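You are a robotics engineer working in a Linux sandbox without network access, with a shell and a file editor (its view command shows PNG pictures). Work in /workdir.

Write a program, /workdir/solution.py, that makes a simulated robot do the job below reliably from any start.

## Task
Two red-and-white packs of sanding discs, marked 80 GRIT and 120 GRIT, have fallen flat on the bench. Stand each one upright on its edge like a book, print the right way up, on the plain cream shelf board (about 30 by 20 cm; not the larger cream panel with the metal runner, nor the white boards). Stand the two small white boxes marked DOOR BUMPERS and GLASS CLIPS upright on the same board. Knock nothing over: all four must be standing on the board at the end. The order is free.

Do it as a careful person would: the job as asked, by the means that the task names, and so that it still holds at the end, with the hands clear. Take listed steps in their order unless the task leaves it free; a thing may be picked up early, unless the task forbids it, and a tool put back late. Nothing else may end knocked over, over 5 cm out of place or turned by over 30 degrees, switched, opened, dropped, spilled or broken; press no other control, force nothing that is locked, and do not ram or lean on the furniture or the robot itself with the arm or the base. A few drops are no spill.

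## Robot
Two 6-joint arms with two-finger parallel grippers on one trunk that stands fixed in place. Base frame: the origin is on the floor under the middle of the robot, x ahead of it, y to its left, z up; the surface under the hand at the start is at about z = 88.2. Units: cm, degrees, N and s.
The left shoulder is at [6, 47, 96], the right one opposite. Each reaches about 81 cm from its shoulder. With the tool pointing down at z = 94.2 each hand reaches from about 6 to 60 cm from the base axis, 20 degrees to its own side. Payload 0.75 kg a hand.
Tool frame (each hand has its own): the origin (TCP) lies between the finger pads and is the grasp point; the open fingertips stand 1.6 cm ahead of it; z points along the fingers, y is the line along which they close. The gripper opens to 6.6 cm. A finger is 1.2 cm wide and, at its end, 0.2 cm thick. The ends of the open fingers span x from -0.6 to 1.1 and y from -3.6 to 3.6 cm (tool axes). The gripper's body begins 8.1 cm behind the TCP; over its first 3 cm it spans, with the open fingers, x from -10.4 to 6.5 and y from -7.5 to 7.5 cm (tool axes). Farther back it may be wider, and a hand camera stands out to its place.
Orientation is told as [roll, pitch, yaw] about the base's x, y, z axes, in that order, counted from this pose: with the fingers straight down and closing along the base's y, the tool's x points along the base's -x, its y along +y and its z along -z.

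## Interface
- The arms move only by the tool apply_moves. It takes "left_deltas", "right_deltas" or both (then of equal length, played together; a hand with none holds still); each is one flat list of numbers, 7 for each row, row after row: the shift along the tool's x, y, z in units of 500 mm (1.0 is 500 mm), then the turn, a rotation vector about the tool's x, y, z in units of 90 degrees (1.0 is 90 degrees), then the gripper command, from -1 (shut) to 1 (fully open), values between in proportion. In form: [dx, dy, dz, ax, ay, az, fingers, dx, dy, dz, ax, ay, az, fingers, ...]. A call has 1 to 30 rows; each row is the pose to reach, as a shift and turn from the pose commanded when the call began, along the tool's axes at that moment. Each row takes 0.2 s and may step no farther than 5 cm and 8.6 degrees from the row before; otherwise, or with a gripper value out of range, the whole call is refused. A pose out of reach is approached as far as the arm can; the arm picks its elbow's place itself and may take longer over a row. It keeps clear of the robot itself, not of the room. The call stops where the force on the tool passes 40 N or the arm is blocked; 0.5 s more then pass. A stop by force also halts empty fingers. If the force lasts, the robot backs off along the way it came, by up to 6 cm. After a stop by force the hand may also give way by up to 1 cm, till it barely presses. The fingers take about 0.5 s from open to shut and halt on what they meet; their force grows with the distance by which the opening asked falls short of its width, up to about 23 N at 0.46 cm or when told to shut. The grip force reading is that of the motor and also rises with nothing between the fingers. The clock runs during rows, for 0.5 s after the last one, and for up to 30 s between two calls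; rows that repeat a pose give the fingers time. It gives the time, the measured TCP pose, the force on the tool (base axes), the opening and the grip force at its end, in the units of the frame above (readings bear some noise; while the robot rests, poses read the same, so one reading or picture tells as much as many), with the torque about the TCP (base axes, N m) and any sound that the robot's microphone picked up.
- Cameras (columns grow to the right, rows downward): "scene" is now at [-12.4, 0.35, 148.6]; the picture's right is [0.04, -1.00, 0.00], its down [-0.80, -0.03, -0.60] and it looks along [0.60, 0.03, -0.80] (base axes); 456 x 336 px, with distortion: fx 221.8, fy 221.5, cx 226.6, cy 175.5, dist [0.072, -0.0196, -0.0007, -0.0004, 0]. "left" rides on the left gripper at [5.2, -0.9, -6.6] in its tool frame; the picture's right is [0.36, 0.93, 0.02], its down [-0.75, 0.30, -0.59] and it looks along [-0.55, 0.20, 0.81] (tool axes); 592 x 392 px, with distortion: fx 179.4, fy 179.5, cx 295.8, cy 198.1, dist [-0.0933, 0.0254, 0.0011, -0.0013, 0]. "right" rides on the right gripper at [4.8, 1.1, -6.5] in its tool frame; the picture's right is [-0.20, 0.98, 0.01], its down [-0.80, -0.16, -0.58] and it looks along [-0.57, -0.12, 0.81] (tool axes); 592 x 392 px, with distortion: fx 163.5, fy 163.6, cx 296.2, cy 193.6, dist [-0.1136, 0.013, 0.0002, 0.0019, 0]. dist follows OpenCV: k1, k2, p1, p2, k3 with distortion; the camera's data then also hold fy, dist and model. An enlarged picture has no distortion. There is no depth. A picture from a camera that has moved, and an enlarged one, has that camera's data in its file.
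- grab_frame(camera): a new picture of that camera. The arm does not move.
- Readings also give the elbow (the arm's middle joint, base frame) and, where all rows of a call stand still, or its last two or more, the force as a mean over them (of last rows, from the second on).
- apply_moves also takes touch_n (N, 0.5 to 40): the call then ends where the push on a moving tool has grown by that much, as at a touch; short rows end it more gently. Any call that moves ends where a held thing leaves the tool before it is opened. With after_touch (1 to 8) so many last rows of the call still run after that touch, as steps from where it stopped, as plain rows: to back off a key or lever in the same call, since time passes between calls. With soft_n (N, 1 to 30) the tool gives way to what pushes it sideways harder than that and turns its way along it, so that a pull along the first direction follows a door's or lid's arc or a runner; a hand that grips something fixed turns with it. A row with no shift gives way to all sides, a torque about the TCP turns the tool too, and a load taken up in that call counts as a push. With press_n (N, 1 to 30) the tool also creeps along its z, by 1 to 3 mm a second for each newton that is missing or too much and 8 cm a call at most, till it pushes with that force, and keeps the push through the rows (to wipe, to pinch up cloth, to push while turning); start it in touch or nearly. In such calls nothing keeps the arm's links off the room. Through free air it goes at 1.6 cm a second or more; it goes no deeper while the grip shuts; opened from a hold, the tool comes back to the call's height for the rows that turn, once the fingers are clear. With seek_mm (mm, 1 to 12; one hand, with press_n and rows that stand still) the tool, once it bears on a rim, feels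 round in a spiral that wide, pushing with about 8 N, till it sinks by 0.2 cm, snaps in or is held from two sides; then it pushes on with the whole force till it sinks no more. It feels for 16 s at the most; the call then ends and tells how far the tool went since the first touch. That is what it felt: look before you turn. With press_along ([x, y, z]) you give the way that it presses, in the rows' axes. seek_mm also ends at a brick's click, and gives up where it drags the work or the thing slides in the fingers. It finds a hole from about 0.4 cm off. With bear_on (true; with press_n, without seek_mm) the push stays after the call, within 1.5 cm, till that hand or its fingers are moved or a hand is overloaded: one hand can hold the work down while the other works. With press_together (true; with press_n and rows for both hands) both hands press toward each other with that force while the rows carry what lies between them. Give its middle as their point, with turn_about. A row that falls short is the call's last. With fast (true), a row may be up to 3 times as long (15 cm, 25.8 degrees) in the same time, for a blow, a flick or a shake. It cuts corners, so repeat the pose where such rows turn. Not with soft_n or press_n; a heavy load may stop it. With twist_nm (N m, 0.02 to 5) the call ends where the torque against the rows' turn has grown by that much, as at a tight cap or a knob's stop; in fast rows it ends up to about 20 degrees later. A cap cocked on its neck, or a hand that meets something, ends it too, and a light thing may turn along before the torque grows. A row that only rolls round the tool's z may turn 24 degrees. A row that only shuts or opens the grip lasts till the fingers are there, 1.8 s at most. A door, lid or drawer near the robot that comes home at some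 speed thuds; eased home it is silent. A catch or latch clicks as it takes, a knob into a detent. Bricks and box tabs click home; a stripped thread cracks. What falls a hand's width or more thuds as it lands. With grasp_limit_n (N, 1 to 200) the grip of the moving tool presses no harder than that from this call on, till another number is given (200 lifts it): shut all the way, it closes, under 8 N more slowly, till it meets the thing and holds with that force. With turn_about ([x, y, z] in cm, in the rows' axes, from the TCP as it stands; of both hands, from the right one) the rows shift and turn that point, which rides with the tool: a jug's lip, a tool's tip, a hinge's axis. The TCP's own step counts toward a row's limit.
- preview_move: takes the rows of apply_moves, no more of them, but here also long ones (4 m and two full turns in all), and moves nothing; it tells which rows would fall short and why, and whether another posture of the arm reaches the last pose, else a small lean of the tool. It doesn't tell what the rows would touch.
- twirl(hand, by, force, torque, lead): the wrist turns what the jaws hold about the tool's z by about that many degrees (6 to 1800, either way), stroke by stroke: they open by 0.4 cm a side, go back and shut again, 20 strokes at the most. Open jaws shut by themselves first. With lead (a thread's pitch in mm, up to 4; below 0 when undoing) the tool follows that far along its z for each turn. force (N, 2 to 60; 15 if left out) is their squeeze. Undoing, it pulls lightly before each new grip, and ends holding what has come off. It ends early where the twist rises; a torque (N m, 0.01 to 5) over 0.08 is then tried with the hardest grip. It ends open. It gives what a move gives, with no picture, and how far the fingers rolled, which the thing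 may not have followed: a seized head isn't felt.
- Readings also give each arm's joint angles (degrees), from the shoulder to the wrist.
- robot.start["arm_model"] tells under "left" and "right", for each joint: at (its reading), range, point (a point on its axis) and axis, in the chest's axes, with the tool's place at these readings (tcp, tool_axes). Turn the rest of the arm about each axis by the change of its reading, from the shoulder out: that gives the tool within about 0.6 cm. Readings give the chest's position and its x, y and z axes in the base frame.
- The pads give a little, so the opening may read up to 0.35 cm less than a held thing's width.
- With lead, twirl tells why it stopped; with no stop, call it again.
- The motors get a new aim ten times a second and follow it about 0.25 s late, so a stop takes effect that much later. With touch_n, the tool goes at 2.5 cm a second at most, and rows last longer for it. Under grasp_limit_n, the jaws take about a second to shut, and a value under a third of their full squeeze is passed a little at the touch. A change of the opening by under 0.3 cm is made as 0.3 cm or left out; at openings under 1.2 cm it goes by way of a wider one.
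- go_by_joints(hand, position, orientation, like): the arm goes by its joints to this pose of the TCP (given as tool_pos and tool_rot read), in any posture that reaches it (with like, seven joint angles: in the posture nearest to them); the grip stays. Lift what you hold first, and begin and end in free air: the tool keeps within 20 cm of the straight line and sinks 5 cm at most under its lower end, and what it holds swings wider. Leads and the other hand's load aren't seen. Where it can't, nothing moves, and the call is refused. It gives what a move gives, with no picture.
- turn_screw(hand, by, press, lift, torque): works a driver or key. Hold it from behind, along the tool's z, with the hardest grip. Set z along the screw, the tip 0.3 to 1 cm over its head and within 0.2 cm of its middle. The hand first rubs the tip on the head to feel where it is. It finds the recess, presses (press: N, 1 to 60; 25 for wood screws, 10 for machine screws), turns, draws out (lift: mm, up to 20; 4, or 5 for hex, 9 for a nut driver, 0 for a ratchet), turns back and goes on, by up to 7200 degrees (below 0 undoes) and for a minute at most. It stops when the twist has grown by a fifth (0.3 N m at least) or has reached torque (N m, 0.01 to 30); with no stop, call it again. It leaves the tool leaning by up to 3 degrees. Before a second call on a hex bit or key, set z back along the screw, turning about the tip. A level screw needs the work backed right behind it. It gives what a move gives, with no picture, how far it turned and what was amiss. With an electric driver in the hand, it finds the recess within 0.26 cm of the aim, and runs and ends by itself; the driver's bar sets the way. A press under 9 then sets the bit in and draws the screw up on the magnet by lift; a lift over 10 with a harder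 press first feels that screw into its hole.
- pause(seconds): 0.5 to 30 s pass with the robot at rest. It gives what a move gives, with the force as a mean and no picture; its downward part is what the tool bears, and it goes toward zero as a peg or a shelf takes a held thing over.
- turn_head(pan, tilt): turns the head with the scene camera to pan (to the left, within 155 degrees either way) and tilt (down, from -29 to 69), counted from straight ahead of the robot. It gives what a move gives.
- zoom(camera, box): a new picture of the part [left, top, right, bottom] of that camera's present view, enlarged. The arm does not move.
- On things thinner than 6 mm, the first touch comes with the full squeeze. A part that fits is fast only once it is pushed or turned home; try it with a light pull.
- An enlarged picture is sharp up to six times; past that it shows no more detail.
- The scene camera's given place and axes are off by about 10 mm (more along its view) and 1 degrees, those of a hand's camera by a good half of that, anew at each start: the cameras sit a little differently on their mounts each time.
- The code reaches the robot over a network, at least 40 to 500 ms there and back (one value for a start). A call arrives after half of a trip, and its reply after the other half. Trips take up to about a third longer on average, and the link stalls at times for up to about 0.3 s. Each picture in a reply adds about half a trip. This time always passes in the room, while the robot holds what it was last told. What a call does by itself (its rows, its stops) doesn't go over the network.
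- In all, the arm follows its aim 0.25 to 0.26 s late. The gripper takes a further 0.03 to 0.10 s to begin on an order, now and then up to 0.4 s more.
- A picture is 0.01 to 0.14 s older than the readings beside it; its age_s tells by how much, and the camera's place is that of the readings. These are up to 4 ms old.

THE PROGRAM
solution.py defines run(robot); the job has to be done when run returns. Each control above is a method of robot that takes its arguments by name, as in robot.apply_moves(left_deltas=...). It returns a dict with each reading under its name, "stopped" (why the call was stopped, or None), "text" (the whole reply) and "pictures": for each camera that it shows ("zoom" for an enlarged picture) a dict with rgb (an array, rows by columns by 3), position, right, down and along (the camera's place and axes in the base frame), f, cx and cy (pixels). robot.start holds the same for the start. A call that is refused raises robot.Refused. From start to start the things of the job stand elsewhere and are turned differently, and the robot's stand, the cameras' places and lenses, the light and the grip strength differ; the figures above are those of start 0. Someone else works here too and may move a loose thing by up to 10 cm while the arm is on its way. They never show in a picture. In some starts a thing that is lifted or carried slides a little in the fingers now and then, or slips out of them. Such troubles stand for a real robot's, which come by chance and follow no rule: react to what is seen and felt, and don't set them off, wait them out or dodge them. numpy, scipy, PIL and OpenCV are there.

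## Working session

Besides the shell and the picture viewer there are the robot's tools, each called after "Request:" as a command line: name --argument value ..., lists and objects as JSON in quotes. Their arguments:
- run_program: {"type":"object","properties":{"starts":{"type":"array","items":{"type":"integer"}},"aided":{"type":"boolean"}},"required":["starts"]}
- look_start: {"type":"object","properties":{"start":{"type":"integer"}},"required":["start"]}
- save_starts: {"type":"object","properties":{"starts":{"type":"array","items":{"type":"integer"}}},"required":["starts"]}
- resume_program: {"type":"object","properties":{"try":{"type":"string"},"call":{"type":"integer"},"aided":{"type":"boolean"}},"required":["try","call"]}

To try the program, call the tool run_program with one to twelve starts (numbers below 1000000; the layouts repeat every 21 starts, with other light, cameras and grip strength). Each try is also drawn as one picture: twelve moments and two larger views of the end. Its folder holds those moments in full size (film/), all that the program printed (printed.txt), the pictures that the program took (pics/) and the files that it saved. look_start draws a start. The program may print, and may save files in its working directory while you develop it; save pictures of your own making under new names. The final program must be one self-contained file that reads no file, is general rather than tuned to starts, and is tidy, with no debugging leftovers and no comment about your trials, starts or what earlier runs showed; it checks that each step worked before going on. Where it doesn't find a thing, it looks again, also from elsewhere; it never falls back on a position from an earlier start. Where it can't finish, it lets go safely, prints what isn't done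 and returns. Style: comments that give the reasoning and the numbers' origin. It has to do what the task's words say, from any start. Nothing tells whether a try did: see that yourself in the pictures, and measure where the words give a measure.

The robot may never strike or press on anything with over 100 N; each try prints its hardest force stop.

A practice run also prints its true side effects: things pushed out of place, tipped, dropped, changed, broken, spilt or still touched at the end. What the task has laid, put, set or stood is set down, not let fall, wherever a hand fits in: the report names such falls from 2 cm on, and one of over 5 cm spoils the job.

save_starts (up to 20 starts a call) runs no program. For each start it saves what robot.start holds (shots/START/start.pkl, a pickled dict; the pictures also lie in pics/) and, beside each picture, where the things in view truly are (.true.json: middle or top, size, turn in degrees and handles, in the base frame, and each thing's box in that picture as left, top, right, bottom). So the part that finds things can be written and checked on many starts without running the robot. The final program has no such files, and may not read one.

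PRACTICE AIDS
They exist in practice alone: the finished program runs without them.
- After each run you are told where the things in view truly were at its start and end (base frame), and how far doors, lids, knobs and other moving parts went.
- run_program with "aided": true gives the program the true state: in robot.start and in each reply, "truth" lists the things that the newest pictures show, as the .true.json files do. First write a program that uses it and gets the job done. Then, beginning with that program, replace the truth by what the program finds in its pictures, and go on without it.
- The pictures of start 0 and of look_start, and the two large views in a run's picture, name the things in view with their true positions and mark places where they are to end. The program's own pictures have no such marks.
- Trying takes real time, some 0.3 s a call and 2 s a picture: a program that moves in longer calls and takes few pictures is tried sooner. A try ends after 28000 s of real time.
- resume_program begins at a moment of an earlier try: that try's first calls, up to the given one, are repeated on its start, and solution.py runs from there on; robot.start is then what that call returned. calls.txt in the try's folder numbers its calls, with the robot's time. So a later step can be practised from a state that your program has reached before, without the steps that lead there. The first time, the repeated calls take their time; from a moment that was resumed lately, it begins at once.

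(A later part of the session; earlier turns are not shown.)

View /workdir/v/p.png

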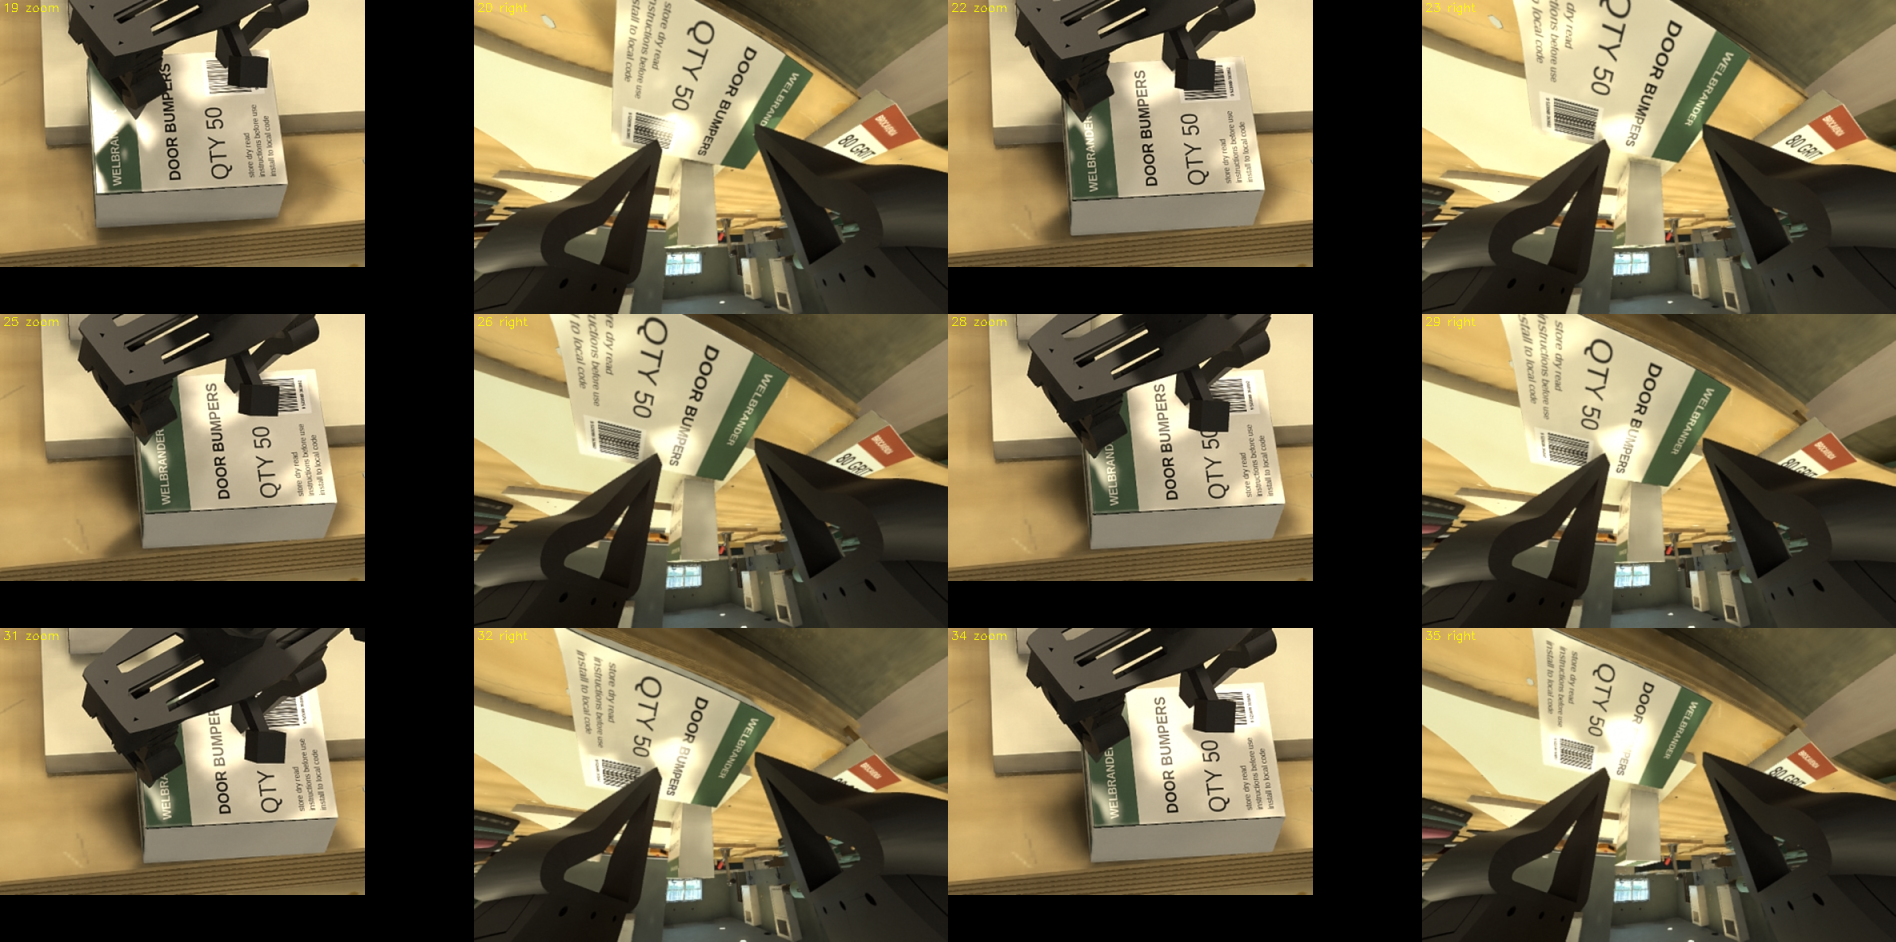

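```bash
cd /workdir && wc -l src/*.py && cat src/a_geometry.py src/c_arm.py
```

```text
  158 src/a_geometry.py
  372 src/b_vision.py
  276 src/c_arm.py
  274 src/d_bench.py
  419 src/e_plan.py
  239 src/f_job.py
 1738 total
"""Stands two packs of sanding discs and two small boxes upright on the shelf board.

The scene camera finds the board, the bench's front edge and the four cartons. The boxes stand
already, and are carried over. A pack lies flat and is too wide for the gripper, so it is first
drawn part way over the bench's edge, taken by its front and back, and swung upright on the way.
The hand's camera guides each grasp, both cameras watch what is held, and each carton is lowered
till the board bears it. The job is done when the scene camera shows all four upright on the board.
"""

from collections import Counter
from contextlib import suppress
from copy import copy
from functools import lru_cache
from itertools import product

import cv2
import numpy as np
from scipy.optimize import least_squares
from scipy.spatial import cKDTree
from scipy.spatial.transform import Rotation

# ----------------------------------------------------------------------------------------------
# Geometry. Poses are 4 x 4 matrices; lengths are in cm and angles in degrees throughout.
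# ----------------------------------------------------------------------------------------------

X, Y, UP = np.eye(3)


def unit(v):
    return v / np.maximum(np.linalg.norm(v, axis=-1, keepdims=True), 1e-9)


def ramp(value, zero, one):
    """0 at `zero`, 1 at `one`, linear between: a soft threshold."""
    return np.clip((value - zero) / (one - zero), 0, 1)


def turn(vector):
    """Rotation matrix (or matrices) of a rotation vector."""
    return Rotation.from_rotvec(np.array(vector, float), degrees=True).as_matrix()


def turn_vector(matrix):
    return Rotation.from_matrix(matrix).as_rotvec(degrees=True)


def about(axis, angle):
    """Rotation matrices about one axis, for an angle or an array of them."""
    cross, angle = np.cross(np.eye(3), axis), np.radians(angle)[..., None, None]
    return np.eye(3) + np.sin(angle) * cross + (1 - np.cos(angle)) * (cross @ cross)


def heading(v):
    return np.degrees(np.arctan2(v[1], v[0]))


def frame(rotation, position):
    pose = np.zeros(np.broadcast_shapes(np.shape(rotation)[:-2], np.shape(position)[:-1]) + (4, 4))
    pose[..., :3, :3], pose[..., :3, 3], pose[..., 3, 3] = rotation, position, 1
    return pose


def inverse(pose):
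    back = np.swapaxes(pose[..., :3, :3], -1, -2)
    return frame(back, -(back @ pose[..., :3, 3:])[..., 0])


def shifted(pose, by):
    return frame(pose[..., :3, :3], pose[..., :3, 3] + by)


def turned(pose, vector, pivot):
    """The pose turned by a rotation vector about a point."""
    rotation = turn(vector)
    return frame(rotation, pivot - rotation @ pivot) @ pose


def varied(pose, x, axes):
    """The pose shifted by x[:3] along the axes of another pose, and turned by x[3:6] about them."""
    return axes @ frame(turn(x[..., 3:6]), x[..., :3]) @ inverse(axes) @ pose


def placed(pose, points):
    """Points given in the pose's own frame (of one pose or of many), in the outer frame."""
    return points @ np.swapaxes(pose[..., :3, :3], -1, -2) + pose[..., None, :3, 3]


def gap(a, b):
    """Distance and angle between two poses."""
    step = inverse(a) @ b
    return np.linalg.norm(step[..., :3, 3], axis=-1), np.linalg.norm(turn_vector(step[..., :3, :3]), axis=-1)


def blend(a, b, share):
    """The pose that share of the way from a to b."""
    step = inverse(a) @ b
    return a @ frame(turn(share * turn_vector(step[..., :3, :3])), share * step[..., :3, 3])


def sweep(*poses):
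    """Poses along straight lines through these, at most 1.5 cm and 5 degrees apart."""
    steps = [poses[0][None]]
    for a, b in zip(poses, poses[1:]):
        cm, degrees = gap(a, b)
        steps.append(blend(a, b, np.linspace(0, 1, int(max(cm / 1.5, degrees / 5)) + 2)[1:, None]))
    return np.concatenate(steps)


def grid(*axes):
    return np.stack(np.meshgrid(*axes, indexing='ij'), -1).reshape(-1, len(axes)).astype(float)


CORNERS = grid((-1, 1), (-1, 1), (-1, 1))


class Thing:
    """A block. Its own x, y and z lie along its width, its thickness and its print's way up."""

    def __init__(self, kind, size, pose):
        self.kind, self.size, self.pose = kind, np.array(size, float), pose

    def at(self, pose):
        return Thing(self.kind, self.size, pose)

    @property
    def middle(self):
        return self.pose[..., :3, 3]

    @property
    def corners(self):
        return placed(self.pose, CORNERS * self.size / 2)

    @property
    def bottom(self):
        return self.corners[..., 2].min(-1)

    @property
    def is_upright(self):
        return self.pose[2, 2] > 0.99

    @property
    def lies_flat(self):
        return abs(self.pose[2, 1]) > 0.7

    def distance(self, points):
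        """Of the points from its surface; below 0 inside."""
        beyond = abs(placed(inverse(self.pose), points)) - self.size / 2
        return np.linalg.norm(np.maximum(beyond, 0), axis=-1) + np.minimum(beyond.max(-1), 0)

    def separation(self, other):
        """The widest gap between it and another block, along the faces' normals."""
        def beyond_faces(a, b):
            pose = inverse(a.pose) @ b.pose
            return (abs(pose[..., :3, 3]) - abs(pose[..., :3, :3]) @ b.size / 2 - a.size / 2).max(-1)

        return np.maximum(beyond_faces(self, other), beyond_faces(other, self))


# ----------------------------------------------------------------------------------------------
# The arms. Ways are worked out in joint angles, so that every row is known to be within reach.
# Joints here are waist, shoulder, elbow, forearm roll, wrist pitch and wrist roll, all counted
# in the right arm's sense.
# ----------------------------------------------------------------------------------------------

# From robot.start["arm_model"]: the distances between the joints, and the upper arm's crank.
UPPER_ARM, FOREARM, HAND, CRANK = 30.59, 30.0, 19.97, 11.25
# The joints' ranges, cut short of the straight wrist, where a small step of the tool needs a large
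# one of the joints, and of the stretched elbow, where friction alone reads as 40 N and stops a move.
LOWEST = np.array([-174, -103, 42, -174, 5, -174])
HIGHEST = np.array([174, 69, 168, 174, 125, 174])
# From readings set against commands: each joint sags by so much, and friction makes it trail by
# so much. The shoulder's figures are those at 50 cm of reach, and grow in proportion to it.
SAG, STICTION = np.array([0, 1.3, 0.45, 0.1, -0.1, 0]), np.array([0.2, 0.95, 0.5, 0.25, 0.3, 0.2])
FINGERS_DOWN = np.diag([-1.0, 1.0, -1.0])
FULL_OPENING = 6.6
SQUEEZE = 15        # N; ten times a carton's weight, and two thirds of the full grip
TIP = np.array([0.35, 0, 1.6])      # midway between the fingertips, from FINGER_OUTLINE


class Trouble(Exception):
    """A step didn't work out; the bench has to be looked at afresh."""


def forward(joints):
    """The tool's pose, counted from the shoulder, for one set of joint angles or many."""
    waist, shoulder, elbow, roll, pitch, twist = np.moveaxis(joints, -1, 0)
    upper, fore = (about(UP, waist) @ about(Y, shoulder + bend) for bend in (CRANK, elbow))
    tool = fore @ about(UP, roll) @ about(Y, pitch) @ about(UP, twist)
    return frame(tool, (UPPER_ARM * upper + FOREARM * fore + HAND * tool)[..., 2])


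def backward(pose):
    """Joint angles for one pose or many, counted from the shoulder; stretched if out of reach."""
    def acos(value):
        return np.degrees(np.arccos(np.clip(value, -1, 1)))

    def atan(y, x):
        return np.degrees(np.arctan2(y, x))

    wrist = pose[..., :3, 3] - HAND * pose[..., :3, 2]
    span = np.linalg.norm(wrist, axis=-1)
    waist = atan(wrist[..., 1], wrist[..., 0])
    shoulder = (acos(wrist[..., 2] / span) - CRANK
                - acos((UPPER_ARM ** 2 + span ** 2 - FOREARM ** 2) / (2 * UPPER_ARM * span)))
    elbow = acos((span ** 2 - UPPER_ARM ** 2 - FOREARM ** 2) / (2 * UPPER_ARM * FOREARM)) + CRANK
    rest = about(Y, -shoulder - elbow) @ about(UP, -waist) @ pose[..., :3, :3]
    return np.stack([waist, shoulder, elbow, atan(rest[..., 1, 2], rest[..., 0, 2]),
                     acos(rest[..., 2, 2]), atan(rest[..., 2, 1], -rest[..., 2, 0])], -1)


def leeway(joints):
    """Degrees to the nearest joint limit; below 0 if out of reach.

    The last degrees of a stretching elbow add little reach, so they count for less.
    """
    return np.minimum((joints - LOWEST) * (1, 1, 0.6, 1, 1, 1), HIGHEST - joints).min(-1)


def aim_for(joints, sense):
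    """What to command for the joints to end at these angles, each turning in that sense (-1 to 1)."""
    reach = np.linalg.norm(forward(joints)[..., :2, 3], axis=-1, keepdims=True)
    return joints + np.where(np.arange(6) == 1, reach / 50, 1) * (STICTION * sense - SAG)


def block_points(low, high, step=2.5):
    return grid(*[np.linspace(a, b, int(np.ceil((b - a) / step)) + 1) for a, b in zip(low, high)])


# The hand's bulk in tool axes, from the robot's description and from pictures of it: the rail
# that carries the fingers, the bracket on its back and the wrist.
HAND_PARTS = [block_points((-3.2, -7.5, -12), (3.2, 7.5, -8.1)),
              block_points((-10.4, -2.6, -14), (-3.2, 2.6, -8.1)),
              block_points((-3.3, -3.3, -23), (3.3, 3.3, -12), 4)]
# A finger is a wedge: (z, half its width, inner face, outer face), y counted from the pad.
FINGER = np.array([(TIP[0] + side * half, y, z) for side in (-1, 0, 1) for z, half, *faces in
                   ((1.6, 0.5, 0, 0.3), (0, 0.95, 0.15, 0.75), (-2, 1.55, 0.35, 1.4),
                    (-4.5, 2.4, 0.6, 2.4), (-8, 2.4, 0.6, 2.4)) for y in faces])
# For quick estimates: the open fingers' ends, their roots and the rail as three blocks.
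HAND_BLOCKS = [Thing(None, size, frame(np.eye(3), z * UP))
               for size, z in (((3, 9.2, 3.6), -0.2), ((4.8, 11.4, 4), -6), ((6.4, 15, 4), -10))]


class Arm:
    """One arm. Poses given to it are true ones, in the frame of the scene camera's survey.

    The readings are off by a fixed angle in each joint, and the survey by a shift. Both are
    learned from what the hand's camera sees.
    """

    def __init__(self, robot, side):
        self.robot, self.side = robot, side
        start = robot.start
        self.shoulder = np.add(start['chest position'], start['arm_model'][side]['point'][1])
        # Parked, the hand hangs 28 cm over the bench, out of the scene camera's way.
        self.parked = np.array([15.0 if side == 'left' else -15.0, -15, 85, 0, 110, 0])
        self.bias, self.offset, self.sightings = np.zeros(6), np.zeros(3), []
        self.read(start)
        self.aim, self.asked = self.joints, FULL_OPENING
        pictures = start['pictures']        # the fingers and the board fill much of what a hand sees of the bench
        view = View(pictures[side], camera_pose(pictures[side]), wood=bare_wood(pictures['scene']))
        self.white = view.white
        self.mount, _ = fit_mount(view, inverse(self.pose) @ view.pose, self.opening)
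        self.hand = np.vstack(self.hand_parts(FULL_OPENING))

    def read(self, reply):
        rotation = Rotation.from_euler('xyz', reply[self.side + '_tool_rot'], degrees=True).as_matrix()
        self.joints = backward(frame(rotation @ FINGERS_DOWN, reply[self.side + '_tool_pos'] - self.shoulder))
        self.opening = reply[self.side + '_gripper_width']

    def pose_at(self, joints):
        return shifted(forward(joints + self.bias), self.shoulder + self.offset)

    def joints_for(self, pose):
        return backward(shifted(pose, -self.shoulder - self.offset)) - self.bias

    @property
    def pose(self):
        return self.pose_at(self.joints)

    def learn(self, true_pose):
        """Takes in that the tool is truly at this pose now."""
        self.sightings.append((self.joints, true_pose))
        sigma = np.array([1.2, 0.7, 0.7, 3, 2.5, 4, 1.5, 1.5, 1.5])     # biases, then the shift

        def misfit(x):
            self.bias, self.offset = np.split(x * sigma, [6])
            errors = [x]
            for reading, seen in self.sightings:
                pose = self.pose_at(reading)
                trust = 2 if seen is true_pose else 1
                errors += [trust * (pose - seen)[:3, 3] / 0.4,
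                           trust * turn_vector(pose[:3, :3] @ seen[:3, :3].T) / 1.4]
            return np.concatenate(errors)

        misfit(least_squares(misfit, np.r_[self.bias, self.offset] / sigma, ftol=1e-3).x)
        self.offset += (true_pose - self.pose)[:3, 3]       # exact where it is needed next

    def hand_parts(self, opening):
        finger = FINGER + opening / 2 * Y
        camera = placed(self.mount, CORNERS * 1.0 - 0.8 * UP)     # a small cube behind its lens
        return [finger, finger * MIRROR, camera] + HAND_PARTS

    def parts(self):
        """Points of the hand's and the arm's parts as they are now, each part roughly convex."""
        tool, shoulder = self.pose, self.shoulder + self.offset
        wrist = tool[:3, 3] - HAND * tool[:3, 2]
        elbow = shoulder + UPPER_ARM * (about(UP, self.joints[0]) @ about(Y, self.joints[1] + CRANK))[:, 2]
        links = [(np.linspace(a, b, 7)[:, None] + 2.6 * CORNERS).reshape(-1, 3)
                 for a, b in ((wrist, elbow), (elbow, shoulder))]
        return [placed(tool, part) for part in self.hand_parts(self.opening)] + links

    def room_to_body(self, joints):
        """How far the hand is from where the robot would halt it, for its deck or the arm's base.

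        As preview_move tells, the deck begins 11.8 cm under the shoulder and ends 12.5 cm ahead
        of it, and the base takes up 10 cm round it.
        """
        x, y, z = np.moveaxis(placed(forward(joints), self.hand), -1, 0)
        return np.minimum(np.maximum(z + 11.8, x - 12.5), np.hypot(x, y) - 10).min(-1)

    def can_follow(self, poses, spare=0):
        """Whether the tool can go through these poses with so many degrees, and as many mm, to spare.

        An arm that has less to spare as it stands needs no more than that, so it can always get away.
        """
        joints = np.vstack([self.joints, self.joints_for(poses)])
        now, *ahead = np.minimum(leeway(joints), 10 * self.room_to_body(joints))
        return min(ahead) > min(spare, now - 1) and abs(np.diff(joints[1:], axis=0)).max() < 30

    def view_of(self, picture):
        view = View(picture, self.pose @ self.mount, self.white)
        hide_fingers(view, self.mount, self.opening)
        return view

    def look(self):
        return self.view_of(self.robot.grab_frame(camera=self.side)['pictures'][self.side])

    def play(self, rows, **options):
        """One call of apply_moves through these joint angles."""
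        steps = inverse(forward(self.aim)) @ forward(rows)
        numbers = np.c_[steps[:, :3, 3] / 50, turn_vector(steps[:, :3, :3]) / 90,
                        np.full(len(rows), 2 * self.asked / FULL_OPENING - 1)]
        if 'press_n' in options:
            options['press_along'] = (-self.pose[2, :3]).tolist()       # straight down
        try:
            reply = self.robot.apply_moves(**{self.side + '_deltas': numbers.ravel().tolist()}, **options)
        except self.robot.Refused as refusal:
            raise Trouble(f'a move was refused ({refusal})') from refusal
        self.read(reply)
        self.aim = rows[-1]
        if reply['stopped'] or 'out of reach' in reply['text']:
            self.aim = self.joints      # the robot then counts the next rows from where it has got to
            raise Trouble('the arm was stopped' if reply['stopped'] else 'the arm fell short')

    def follow(self, way, pace, **options):
        """Moves through a list of joint angles, at `pace` cm a row or less."""
        way = np.vstack([self.aim, np.clip(way, LOWEST, HIGHEST)])
        fine = np.vstack([np.linspace(a, b, int(abs(b - a).max() / 2) + 2) for a, b in zip(way, way[1:])])
        cm, degrees = gap(forward(fine[:-1]), forward(fine[1:]))
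        swing = min(7.8, 2.6 * pace)        # a row may turn the tool by 8.6 degrees at most
        # A large joint that swings fast reads as a force on the tool, and would stop the call.
        joint = (abs(np.diff(fine, axis=0)) / (0.7, 0.7, 0.7, 1.2, 1.2, 1.2)).max(1)
        done = np.r_[0, np.cumsum(np.max([cm / pace, degrees / swing, joint / swing], axis=0))]
        steps = np.r_[0.5, np.ones(max(0, int(np.ceil(done[-1] - 1)))), 0.5]     # ease in and out
        marks = np.cumsum(steps) / steps.sum() * done[-1]
        rows = np.column_stack([np.interp(marks, done, column) for column in fine.T])
        for first in range(0, len(rows), 30):
            self.play(rows[first:first + 30], **options)

    def move(self, poses, pace, **options):
        """Moves the tool through poses that lie close together."""
        if not self.can_follow(poses, -1):
            raise Trouble('the way is out of reach')
        joints = self.joints_for(poses)
        sense = np.clip(20 * unit(np.diff(joints, axis=0)), -1, 1)
        self.follow(aim_for(joints, np.vstack([sense[0], sense])), pace, **options)

    def move_to(self, pose, pace):
        self.move(sweep(self.pose, pose), pace)

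    def step_to(self, pose):
        """A short step from where the tool is read to be. Joints that turn back first take up their slack."""
        step = self.joints_for(pose) - self.joints
        sense = np.sign(step) * (abs(step) > 0.08)
        taut = aim_for(self.joints, 0.85 * sense)
        taut = np.where(sense * (taut - self.aim) > 0, taut, self.aim)
        self.follow([taut, taut + step], 0.7)

    def settle(self, pose):
        for _ in range(3):
            cm, degrees = gap(self.pose, pose)
            if cm < 0.22 and degrees < 1:
                return
            self.step_to(pose)
        if gap(self.pose, pose)[0] > 1:
            raise Trouble('the hand is held back')

    def grip(self, opening):
        self.asked = opening
        self.play(np.array([self.aim] * 3), grasp_limit_n=SQUEEZE)

    @property
    def is_holding(self):
        return self.asked == 0 and self.opening > 2       # the thinnest carton is 3 cm

    def raised(self, joints):
        """The same posture with the forearm as high as when parked."""
        return np.r_[joints[0], self.parked[1:3], joints[3:]]

    def way_up(self, pose):
        """From a pose to 12 cm over it, or as high as the arm reaches."""
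        ways = (sweep(pose, shifted(pose, cm * UP)) for cm in (12, 8, 4))
        return next((way for way in ways if self.can_follow(way, 2)), sweep(pose, pose))

    def swing_to(self, pose):
        """From the parked place: round at that height, then down."""
        joints = self.joints_for(self.way_up(pose)[::-1])
        self.follow([self.raised(joints[0]), *joints], 4.0)

    @property
    def is_parked(self):
        return np.allclose(self.aim, self.parked)

    def park(self):
        joints = self.joints_for(self.way_up(self.pose_at(self.aim)))
        self.follow([*joints, self.raised(joints[-1]), self.parked], 4.5)
        # Rows count from the pose last commanded, which can't be read. This call sets it outright.
        pose = shifted(forward(self.parked), self.shoulder)
        angles = Rotation.from_matrix(pose[:3, :3] @ FINGERS_DOWN).as_euler('xyz', degrees=True)
        with suppress(self.robot.Refused):
            self.read(self.robot.go_by_joints(hand=self.side, position=pose[:3, 3].tolist(),
                                              orientation=angles.tolist()))
```

```bash
cd /workdir && cat src/d_bench.py
```

```text
# ----------------------------------------------------------------------------------------------
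# The bench, as the scene camera sees it.
# ----------------------------------------------------------------------------------------------

# The ways in which a carton can rest; the last is on its head.
UPRIGHT, FLAT, ON_SIDE = np.eye(3), turn(90 * X), turn(90 * Y)
RESTS = UPRIGHT, FLAT, ON_SIDE, turn(180 * X)


def resting(spots, rest, size, level):
    """The pose of a block that rests on a level at (x, y, yaw); of one such spot or of many."""
    height = level + abs(rest[2]) @ np.transpose(size) / 2
    return frame(about(UP, spots[..., 2]) @ rest, spots[..., :3] * (1, 1, 0) + np.multiply.outer(height, UP))


class Bench:
    """The board, the bench's height and front edge, the tools that stand on it, and the cartons."""

    def __init__(self, robot, arms):
        self.robot, self.arms = robot, arms
        self.correction, self.white, self.whole = np.eye(4), None, None
        self.board = self.level = self.shelf = self.edge = self.outward = self.top = self.tools = None
        self.things = []        # the cartons whose places are known
        self.missing = [Thing(kind, kind.size, None) for kind in (PACK, PACK, BOX, BOX)]

    def survey(self):
        """Looks at the board and each carton, and searches for whatever isn't where it was.

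        Tells whether the board and the bench's edge are known.
        """
        board_seen = self.board is not None and self.follow(self.board)
        self.missing += [thing for thing in self.things if not self.follow(thing)]
        self.things = [thing for thing in self.things if thing not in self.missing]
        for pan, tilt in ((0, 48), (18, 48), (-18, 48), (0, 38), (0, 56)):
            if board_seen and self.top and not self.missing:
                break
            self.face(pan, tilt)
            overview = self.overview()
            board_seen = board_seen or self.find_board(overview)
            if board_seen and (self.top or self.find_edge(overview)):
                for thing in list(self.missing):
                    if self.find(thing, overview):
                        self.missing.remove(thing)
                        self.things.append(thing)
                self.find_tools()
        return board_seen and self.top is not None

    def face(self, pan, tilt):
        self.robot.turn_head(pan=pan, tilt=tilt)
        self.whole = self.view_of(self.robot.grab_frame(camera='scene')['pictures']['scene'])

    def view_of(self, picture):
        view = View(picture, camera_pose(picture) @ self.correction, self.white)
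        self.white = view.white
        for arm in self.arms:
            for part in arm.parts():
                view.hide(part)
        return view

    def close_up(self, point, radius):
        """An enlarged picture that shows so many cm round a point."""
        rows, columns = self.whole.clear.shape
        depth = placed(inverse(self.whole.pose), point[None])[0, 2]
        half = min(self.whole.focal[1] * radius / depth, rows / 2 - 1) * np.array([columns / rows, 1])
        centre = np.clip(self.whole.pixels(point[None])[0], half, (columns, rows) - half - 1)
        box = [int(n) for n in (*centre - half, *centre + half)]
        return self.view_of(self.robot.zoom(camera='scene', box=box)['pictures']['zoom'])

    def overview(self):
        """All of the bench that the arms reach."""
        return self.close_up(self.whole.on_level([self.whole.centre], 88)[0], 45)

    def find_board(self, overview):
        """Finds the board. The first time, its known size gives the camera's tilt and the bench's height."""
        level = self.level or 88
        sigma = (5, 5, 10, 0.01, 0.01, 0.01) if self.level else (5, 5, 10, 1.5, 1, 1)

        def rough_score(spots):
            poses = inverse(overview.pose) @ resting(spots, UPRIGHT, BOARD.size, level)
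            return colour_score(overview, BOARD, BOARD.size, poses)

        def camera(x):
            return turned(view.pose, (x[4], x[5], 0), view.pose[:3, 3])

        def model(x):
            return inverse(camera(x)) @ resting(x, UPRIGHT, BOARD.size, x[3]), BOARD.size

        spots = grid(np.arange(25, 70, 2.5), np.arange(-35, 36, 2.5), np.arange(0, 180, 15))
        for _ in range(3):
            spot, _ = search(rough_score, spots, (1.5, 1.5, 8))
            view = self.close_up(np.r_[spot[:2], level], 19)
            for thing in self.things:
                view.hide(thing.corners)
            guess = np.r_[spot, level, 0, 0]
            x, support = best_of(fit_block(view, BOARD, model, guess, guess, sigma) for _ in range(4))
            # The larger panel fits only as a board that is much nearer than the bench can be.
            if support > 0.75 and abs(x[3] - level) < 6 and abs(x[4:]).max() < 3.5:
                self.correction = self.correction @ inverse(view.pose) @ camera(x)
                self.whole.pose = overview.pose = camera(x)
                self.level, self.shelf = x[3], x[3] + BOARD.size[2]
                self.board = Thing(BOARD, BOARD.size, resting(x, UPRIGHT, BOARD.size, x[3]))
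                return True
            spots = spots[np.linalg.norm(spots[:, :2] - spot[:2], axis=1) > 12]
        return False

    def find_edge(self, overview):
        """The front edge is the line where the lit top gives way to the shaded front."""
        along = np.arange(-50, 50, 1.0)
        lit = ramp(overview.light, -0.95, -0.35)        # the front's light is -0.9, the top's -0.4

        def step(lines):
            points = np.stack(np.broadcast_arrays(lines[:, :1] + lines[:, 1:] * along, along, self.level), -1)

            def at(image, cm):
                return sample(image, overview.pixels(points + cm * X))

            bare = at(overview.clear, -1) * (1 - at(overview.bright, 1))     # not a carton's or the board's edge
            return (bare * (at(lit, 0.35) - at(lit, -0.35) + at(lit, 1.5) - at(lit, -1.5)) / 2).mean(1)

        lines = grid(np.arange(10, self.board.corners[:, 0].min() + 4, 0.5), np.arange(-0.25, 0.25, 0.0125))
        (x, slope), contrast = search(step, lines, (0.3, 0.007))
        if contrast > 0.15:
            self.edge, self.outward = np.array([x, 0, self.level]), unit(np.array([-1, slope, 0]))
            self.top = Thing(None, (100, 300, 20), frame(about(UP, heading(self.outward)),
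                                                         self.edge - 50 * self.outward - 10 * UP))
        return self.top is not None

    def overhang(self, points):
        return (points - self.edge) @ self.outward

    def find_tools(self):
        """The spots of the bench that show dark, as the power tools' feet do. Shadows are lighter."""
        view = self.whole.without(thing.corners for thing in self.things)
        dark = (cv2.medianBlur(view.light, 5) < -1.15) * view.clear
        spots = grid(np.arange(20, 95), np.arange(-80, 81), (self.level,))
        self.tools = cKDTree(spots[(sample(dark, view.pixels(spots)) > 0.5) & (self.overhang(spots) < -8), :2])

    def at_rest(self, spots, rest, sizes):
        """Poses of a carton at these spots: on the bench, on the board, or aslant on the board's rim."""
        poses, axes = resting(spots, rest, sizes, self.level), self.board.pose[:3, :2]
        aside = (poses[:, :3, 3] - self.board.middle) @ axes
        extent = (abs(axes.T @ poses[:, :3, :3]) * np.reshape(sizes, (-1, 1, 3))).sum(-1) / 2
        beyond = (abs(aside) - BOARD.size[:2] / 2) / extent     # 0: its middle on the rim; 1: clear of it
        rim = np.eye(2)[beyond.argmax(1)]
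        beyond, extent = beyond.max(1), (extent * rim).sum(1)
        overlaps = self.board.separation(Thing(None, np.reshape(sizes, (-1, 3)).mean(0), poses)) < -0.2
        rise = BOARD.size[2] * overlaps / (1 + np.maximum(beyond, 0))
        slope = np.degrees(np.minimum(rise / extent, 0.35)) * (beyond > 0)
        tilt = turn(slope[:, None] * np.cross(UP, np.sign(aside) * rim @ axes.T))
        return frame(tilt @ poses[:, :3, :3], poses[:, :3, 3] + rise[:, None] * UP)

    def expect_at_rest(self, thing):
        """Takes a carton that has left the fingers to rest where it was, on the face that was lowest."""
        rest = max((rest @ about(UP, angle) for rest in RESTS for angle in (0, 180)),
                   key=lambda rest: rest[2] @ thing.pose[2, :3])
        spot = np.r_[thing.middle[:2], heading(thing.pose[:3, :3] @ rest[0])]
        thing.pose = self.at_rest(spot[None], rest, thing.size)[0]

    def guesses(self, view, thing, rest):
        """Spots (x, y, yaw, scale), each of which lays some inked spot of a carton on some inked pixel."""
        kind, size = thing.kind, thing.size
        faintest = 0.2 if kind is PACK and rest is FLAT else 0.5        # glare leaves little of the ink
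        ink = np.argwhere(cv2.blur(view.ink[kind.ink] * view.clear, (2, 2)) > faintest)[:, ::-1]
        ground = view.on_level(ink, self.level + size[2] / 2) if len(ink) else np.zeros((0, 3))
        ink = ink[(ground[:, 0] < 92) & (abs(ground[:, 1]) < 65) & (self.overhang(ground) < 16)]
        if len(ink) < 5:
            return np.zeros((0, 4))
        # Pixels in a large patch are drawn less often, so that a small patch gets its turn too.
        cells = ink // 16 @ (1, 1000)
        _, cell, count = np.unique(cells, return_inverse=True, return_counts=True)
        pixels = RANDOM.choice(ink, 3000, p=count[cell] ** -0.5 / (count[cell] ** -0.5).sum())
        spots = np.c_[np.zeros((3000, 2)), RANDOM.uniform(0, 360, 3000), np.ones(3000)]
        inked = RANDOM.choice(kind.spot[kind.spot_ink], 3000) * size / 2
        inked = placed(resting(spots, rest, size, self.level + 0.9), inked[:, None])[:, 0]
        spots[:, :2] = (view.on_level(pixels, inked[:, 2]) - inked)[:, :2]
        return spots

    def rough_place(self, view, thing, rest):
        """The pose of a carton that best suits the colours in view, and its score."""
        kind, size, spots = thing.kind, thing.size, self.guesses(view, thing, rest)
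        if rest is FLAT and thing.pose is not None and thing.lies_flat:     # glare may leave no ink at all
            last = np.r_[thing.middle[:2], heading(thing.pose[:, 2]) + 90, 1]
            spots = np.vstack([spots, RANDOM.normal(last, (4, 4, 10, 0), (1000, 4))])
        if not len(spots):
            return None, -1.0

        def score(spots):
            sizes = spots[:, 3:] * size
            poses = self.at_rest(spots, rest, sizes)
            overlap = sum(ramp(other.separation(thing.at(poses)), -0.5, -2.5) for other in self.things)
            return (colour_score(view, kind, sizes, inverse(view.pose) @ poses)
                    - 10 * (spots[:, 3] - 1) ** 2 - overlap)

        spot, best = search(score, spots, (1, 1, 8, 0.02 if thing.pose is None else 0))
        return self.at_rest(spot[None], rest, size)[0], best

    def exact_place(self, view, thing, rest):
        """The carton as it rests so in this view, and the fit's support. A new one is also measured."""
        def model(x):
            size = thing.size * (1 + x[6] + x[7:])
            pose = shifted(varied(rough, x, axes), abs(rest[2]) @ (size - thing.size) / 2 * UP)
            return inverse(view.pose) @ pose, size

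        rough, score = self.rough_place(view.without_ink_of(self.things), thing, rest)
        if score < 0.6:
            return None, 0.0
        view, axes = view.looking_past(self.things, thing.at(rough)), frame(UPRIGHT, rough[:3, 3])
        # Sizes vary by some percent, mostly all together; a pack's thickness varies by itself.
        loose = np.array([0.06, 0.01, 0.05 if thing.kind is PACK else 0.01, 0.01])
        loose *= 1 if thing.pose is None else 0.01
        sigma = np.r_[self.freedom(thing.at(rough)) * (3, 3, 1, 1, 1, 2.5), loose]
        x, support = fit_block(view, thing.kind, model, np.zeros(10), np.zeros(10), sigma)
        pose, size = model(x)
        looks_right = colour_score(view, thing.kind, size, pose[None])[0] > 1.05
        return Thing(thing.kind, size, view.pose @ pose), support * looks_right

    def find(self, thing, overview):
        """Searches the whole bench for a carton; tells whether it was found."""
        overview = overview.without_ink_of(self.things)
        for _ in range(6):      # tools of the same colour may look likelier from afar
            rough, score = best_of((self.rough_place(overview, thing, rest) for rest in RESTS), 2)
            if score < 0.6:
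                break
            view = self.close_up(rough[:3, 3], 14)
            found, support = best_of((self.exact_place(view, thing, rest) for rest in RESTS), 1)
            if support > 0.72:
                thing.pose, thing.size = found.pose, found.size
                return True
            overview.hide(thing.at(rough).corners)
        return False

    def freedom(self, thing):
        """How far a thing at rest may be from where it is believed to be; more if it is on the board's rim."""
        inside = (BOARD.size / 2 - abs(placed(inverse(self.board.pose), thing.middle[None])))[0, :2].min()
        aslant = inside < 1 and self.board.separation(thing) < 0.3
        return np.array([1, 1, 0.4, 4, 4, 4] if aslant else [1, 1, 0.02, 0.1, 0.1, 4])

    def look_at(self, thing, sigma=None, axes=None):
        """The pose of a thing that is near where it is believed to be; None if it isn't seen there."""
        if sigma is None:
            sigma, axes = self.freedom(thing), frame(UPRIGHT, thing.middle)
        view = self.close_up(thing.middle, 19 if thing is self.board else 13)
        pose, support = fit_near(view.looking_past(self.things, thing), thing, sigma, axes)
        return pose if support > 0.65 else None

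    def follow(self, thing):
        """Brings a thing's pose up to date; tells whether it is still about there."""
        pose = self.look_at(thing)
        if pose is not None:
            thing.pose = pose
        return pose is not None

    def board_has_moved(self):
        before = self.board.corners
        if not self.follow(self.board):
            self.find_board(self.overview())
        return self.board.distance(before).max() > 0.8

    def margin(self, thing):
        """How far inside the board's rim a thing is."""
        corners = placed(inverse(self.board.pose), thing.corners)
        return (self.board.size / 2 - abs(corners))[..., :2].min((-1, -2))

    def stands_on_board(self, thing):
        return thing.is_upright and abs(thing.bottom - self.shelf) < 0.9 and self.margin(thing) > 0

    def others(self, *things):
        """The other cartons. One that has gone missing may only be hidden, so its last place counts as taken."""
        return [other for other in self.things + self.missing if other.pose is not None and other not in things]

    def obstacles(self, thing):
        return [self.top, self.board] + self.others(thing)
```

```bash
cd /workdir && cat src/f_job.py
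```

```text
# ----------------------------------------------------------------------------------------------
# The job. Each round looks at the whole bench, takes one step with one carton, and parks the arm,
# so whatever has been moved or has slipped is simply found where it now is.
# ----------------------------------------------------------------------------------------------

# How far a pose may be off, as three shifts along the tool's axes and three turns about them.
ARM_UNKNOWN = (1.5, 1.5, 1.5, 4, 4, 4)
ARM_SIGHTED = (0.3, 0.3, 0.3, 1, 1, 1)
ARM_MOVED_ON = (0.8, 0.8, 0.8, 2, 2, 2)
IN_HAND = (1.3, 0.3, 1.3, 1.5, 15, 1.5)     # it can slide and swing between the pads
BEARING = 3     # N on a carton that is slid; the joints' friction adds about 5 N to it


def sight(bench, arm, thing, sigma):
    """Checks that a thing is still in its place, and corrects the arm by where its camera sees it."""
    seen, support = fit_near(arm.look().looking_past(bench.things, thing), thing, sigma, arm.pose)
    now = bench.look_at(thing)
    if now is None:     # gone, or only hidden behind the arm
        moved = support < 0.7 or gap(seen, thing.pose)[0] > 1 + 2 * sigma[0]
    else:
        moved = gap(now, thing.pose)[0] > 0.6 or gap(now, thing.pose)[1] > 4
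    if moved:
        raise Trouble('it has been moved')
    if support > 0.7:
        arm.learn(thing.pose @ inverse(seen) @ arm.pose)
    return support > 0.7


def come_before(bench, arm, thing, pose):
    """Brings the tool to a pose that is just clear of a thing, guided by the hand's camera."""
    arm.swing_to(hover(pose))
    if not sight(bench, arm, thing, ARM_UNKNOWN):
        arm.move(arm.way_up(hover(pose))[:4], 1.5)      # from a little higher, more of its inked top shows
        if not sight(bench, arm, thing, ARM_UNKNOWN):
            raise Trouble("the hand's camera doesn't see it")
        arm.move_to(hover(pose), 1.5)
    arm.move_to(pose, 1.5)
    sight(bench, arm, thing, ARM_SIGHTED)
    arm.settle(pose)


def slide(bench, thing, shove):
    arm = shove.arm
    come_before(bench, arm, thing, shifted(shove.way[0], UP))
    arm.step_to(shifted(shove.way[0], 0.2 * UP))
    arm.play(np.array([arm.aim] * 8), press_n=BEARING)
    arm.move(shove.way, 0.6, press_n=BEARING)
    thing.pose = shifted(thing.pose, (shove.way[-1] - shove.way[0])[:3, 3])
    arm.move_to(shifted(arm.pose, 3 * UP), 1.0)


def push_round(bench, thing, shove):
    arm = shove.arm
    arm.grip(0)
    come_before(bench, arm, thing, shove.way[0])
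    arm.move(shove.way, 0.4)
    arm.move(shove.way[::-1], 1.0)


def take(bench, thing, grasp):
    """Goes round a thing step by step, watching that the hand keeps up, and shuts the fingers on it."""
    arm, before = grasp.arm, backed(grasp.entry, way_out(grasp.hold, thing.size))
    come_before(bench, arm, thing, before)
    try:
        for pose in sweep(before, grasp.entry)[1:]:
            arm.step_to(pose)
            if gap(arm.pose, pose)[0] > 0.9:
                raise Trouble('the hand is held back')
        if thing.lies_flat:
            arm.move(sweep(grasp.entry, grasp.start @ grasp.hold), 1.0)
        arm.grip(0)
        if abs(arm.opening - thing.size[1]) > 0.8:
            raise Trouble('it is not between the fingers')
    except Trouble:
        arm.grip(FULL_OPENING)
        arm.move_to(before, 1.0)
        raise


def watch_held(bench, arm, thing):
    """Brings a held thing's pose up to date; tells whether either camera saw it.

    The hand's camera shows how it sits in the fingers. The scene camera shows where the hand has
    truly brought it, but is the poorer judge of the distance along its own line of sight.
    """
    view = arm.look()
    near, support = fit_near(view, thing, IN_HAND, arm.pose)
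    # A long slide takes its top edge beyond that fit's range. Its sides fit at any height, so a fit
    # that begins lower down counts only if it is clearly the better one.
    lower, lower_support = fit_near(view, thing.at(shifted(thing.pose, -3 * UP)), IN_HAND, arm.pose)
    if lower_support > support + 0.1:
        near, support = lower, lower_support
    in_hand = support > 0.7
    if in_hand:
        thing.pose = near
    far = bench.look_at(thing, ARM_MOVED_ON if in_hand else IN_HAND, arm.pose)
    if far is not None:
        ray = unit(far[:3, 3] - bench.whole.pose[:3, 3])
        thing.pose = shifted(far, (0.9 if in_hand else 0.3) * (thing.middle - far[:3, 3]) @ ray * ray)
        if in_hand:
            arm.offset += thing.middle - near[:3, 3]
    return in_hand or far is not None


def carry(bench, thing, grasp, way, queue):
    """Brings a held thing over its place.

    It is looked at before it crosses the board's rim, and at the end. If it has slid in the
    fingers, or the board has been moved, the rest of the way is planned anew.
    """
    arm, hold = grasp.arm, grasp.hold
    for _ in range(10):
        at_rim = bench.board.separation(thing.at(shifted(way, -CARRY * UP))) < 2.5
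        stop = at_rim.argmax() or len(way) - 1
        with suppress(Trouble):     # the look that follows tells what has happened
            arm.move_to(way[0] @ hold, 1.2)
            arm.move(way[:stop + 1] @ hold, 2.0)
        thing.pose = arm.pose @ inverse(hold)
        if not arm.is_holding:
            raise Trouble('it has slipped out of the fingers')
        seen = watch_held(bench, arm, thing)
        hold, way = inverse(thing.pose) @ arm.pose, way[stop:]
        cm, degrees = gap(thing.pose, way[0])
        if bench.board_has_moved() or cm > 1.2 or degrees > 7:
            as_held = [Grasp(arm, hold, arm.pose, thing.pose, 0)]
            plan = plan_placing(bench, {**queue, thing: as_held}) or plan_standing_nearby(bench, thing, as_held)
            if plan is None:
                raise Trouble("it can't be brought on as it is held now")
            _, way = plan
        elif len(way) == 1:
            arm.settle(way[0] @ hold)
            thing.pose = way[0]
            return
        elif not seen:      # it may have slid down as far as the bench, so it needs the board's height more
            way = shifted(way, BOARD.size[2] * UP)
    raise Trouble("it doesn't stay put in the fingers")


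def set_down(bench, arm, thing):
    """Lowers a held thing till it is borne: the hand then sinks no more."""
    hold, heights = inverse(thing.pose) @ arm.pose, []
    for _ in range(40):
        try:
            arm.step_to(shifted(arm.pose, -np.clip(thing.bottom - bench.shelf - 1, 0.45, 1.2) * UP))
        except Trouble:     # after a stop the robot may have backed off, so the count begins anew
            heights = []
        thing.pose = arm.pose @ inverse(hold)
        heights.append(arm.pose[2, 3])
        borne = len(heights) > 2 and heights[-3] - heights[-1] < 0.33
        if borne or not arm.is_holding or thing.bottom < bench.level - 1.5:
            break
    with suppress(Trouble):
        arm.follow([aim_for(arm.joints, 0)], 1.0)       # stop pressing


def let_go(arm):
    """Opens the fingers and draws them back by more than the deepest hold, as far as the arm can."""
    arm.grip(FULL_OPENING)
    ways = (sweep(arm.pose, backed(arm.pose, cm)) for cm in (8, 6, 4, 2))
    way = next((way for way in ways if arm.can_follow(way)), None)
    if way is not None:
        arm.move(way, 1.2)


def move_carton(bench, queue, grasp, way):
    thing, arm = next(iter(queue)), grasp.arm
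    take(bench, thing, grasp)
    try:
        carry(bench, thing, grasp, way, queue)
    finally:
        if arm.is_holding:
            set_down(bench, arm, thing)
            with suppress(Trouble):
                let_go(arm)
        bench.expect_at_rest(thing)


def advance(bench, todo, shoves, failures):
    """One step toward standing the first of these things on the board.

    The more a thing has been shoved, the sooner it is taken as it is. The more often it has
    given trouble, the more the choice of grasp is left to chance, so as not to repeat a failure.
    """
    queue = {}
    for thing in todo:
        grasps = grasps_of(bench, thing, bench.obstacles(thing))
        cost = grasps[0].cost - 1.5 * shoves[thing] if grasps else np.inf
        shove = (plan_sliding if thing.lies_flat else plan_turning)(bench, thing) if cost > 2.5 else None
        if shove and shove.cost < cost:
            if thing is todo[0]:
                shoves[thing] += 1
                (slide if thing.lies_flat else push_round)(bench, thing, shove)
                return
            grasps = shove.grasps
        for grasp in grasps:
            grasp.cost += max(failures[thing] - 1, 0) * RANDOM.random()
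        queue[thing] = with_second_grasps(bench, thing, grasps)
    move_carton(bench, *plan_move(bench, queue))


def get_clear(arm):
    """Parks an empty hand, open. A move that is stopped on the way is tried again."""
    for _ in range(3):
        with suppress(Trouble):
            if not arm.is_parked:
                arm.park()
            if arm.asked < FULL_OPENING:
                arm.grip(FULL_OPENING)
            return


def run(robot):
    arms = [Arm(robot, side) for side in ('left', 'right')]
    bench, rounds, shoves, failures = Bench(robot, arms), Counter(), Counter(), Counter()
    while True:
        for arm in arms:
            get_clear(arm)
        if not bench.survey():
            print("Not done: the shelf board or the bench's edge can't be found.")
            return
        # The boxes go first, and the farthest first: the tall packs would be in their way.
        # A thing that keeps giving trouble makes way for the others, and is given up in the end.
        left = [thing for thing in bench.things if not bench.stands_on_board(thing)]
        todo = sorted((thing for thing in left if rounds[thing] < 20), key=lambda thing: (
            failures[thing] // 5, thing.kind is PACK, -shoves[thing], -thing.middle[0]))
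        if not todo:
            break
        rounds[todo[0]] += 1
        try:
            advance(bench, todo, shoves, failures)
        except Trouble as trouble:
            failures[todo[0]] += 1
            print(f'Trouble with a {todo[0].kind.name}: {trouble}. Looking again.')
    for thing in bench.missing:
        print(f"Not done: a {thing.kind.name} can't be found.")
    for thing in left:
        print(f'Not done: a {thing.kind.name} is not standing on the board.')
    if not left and not bench.missing:
        print('Done: both packs and both boxes stand upright on the board.')
```

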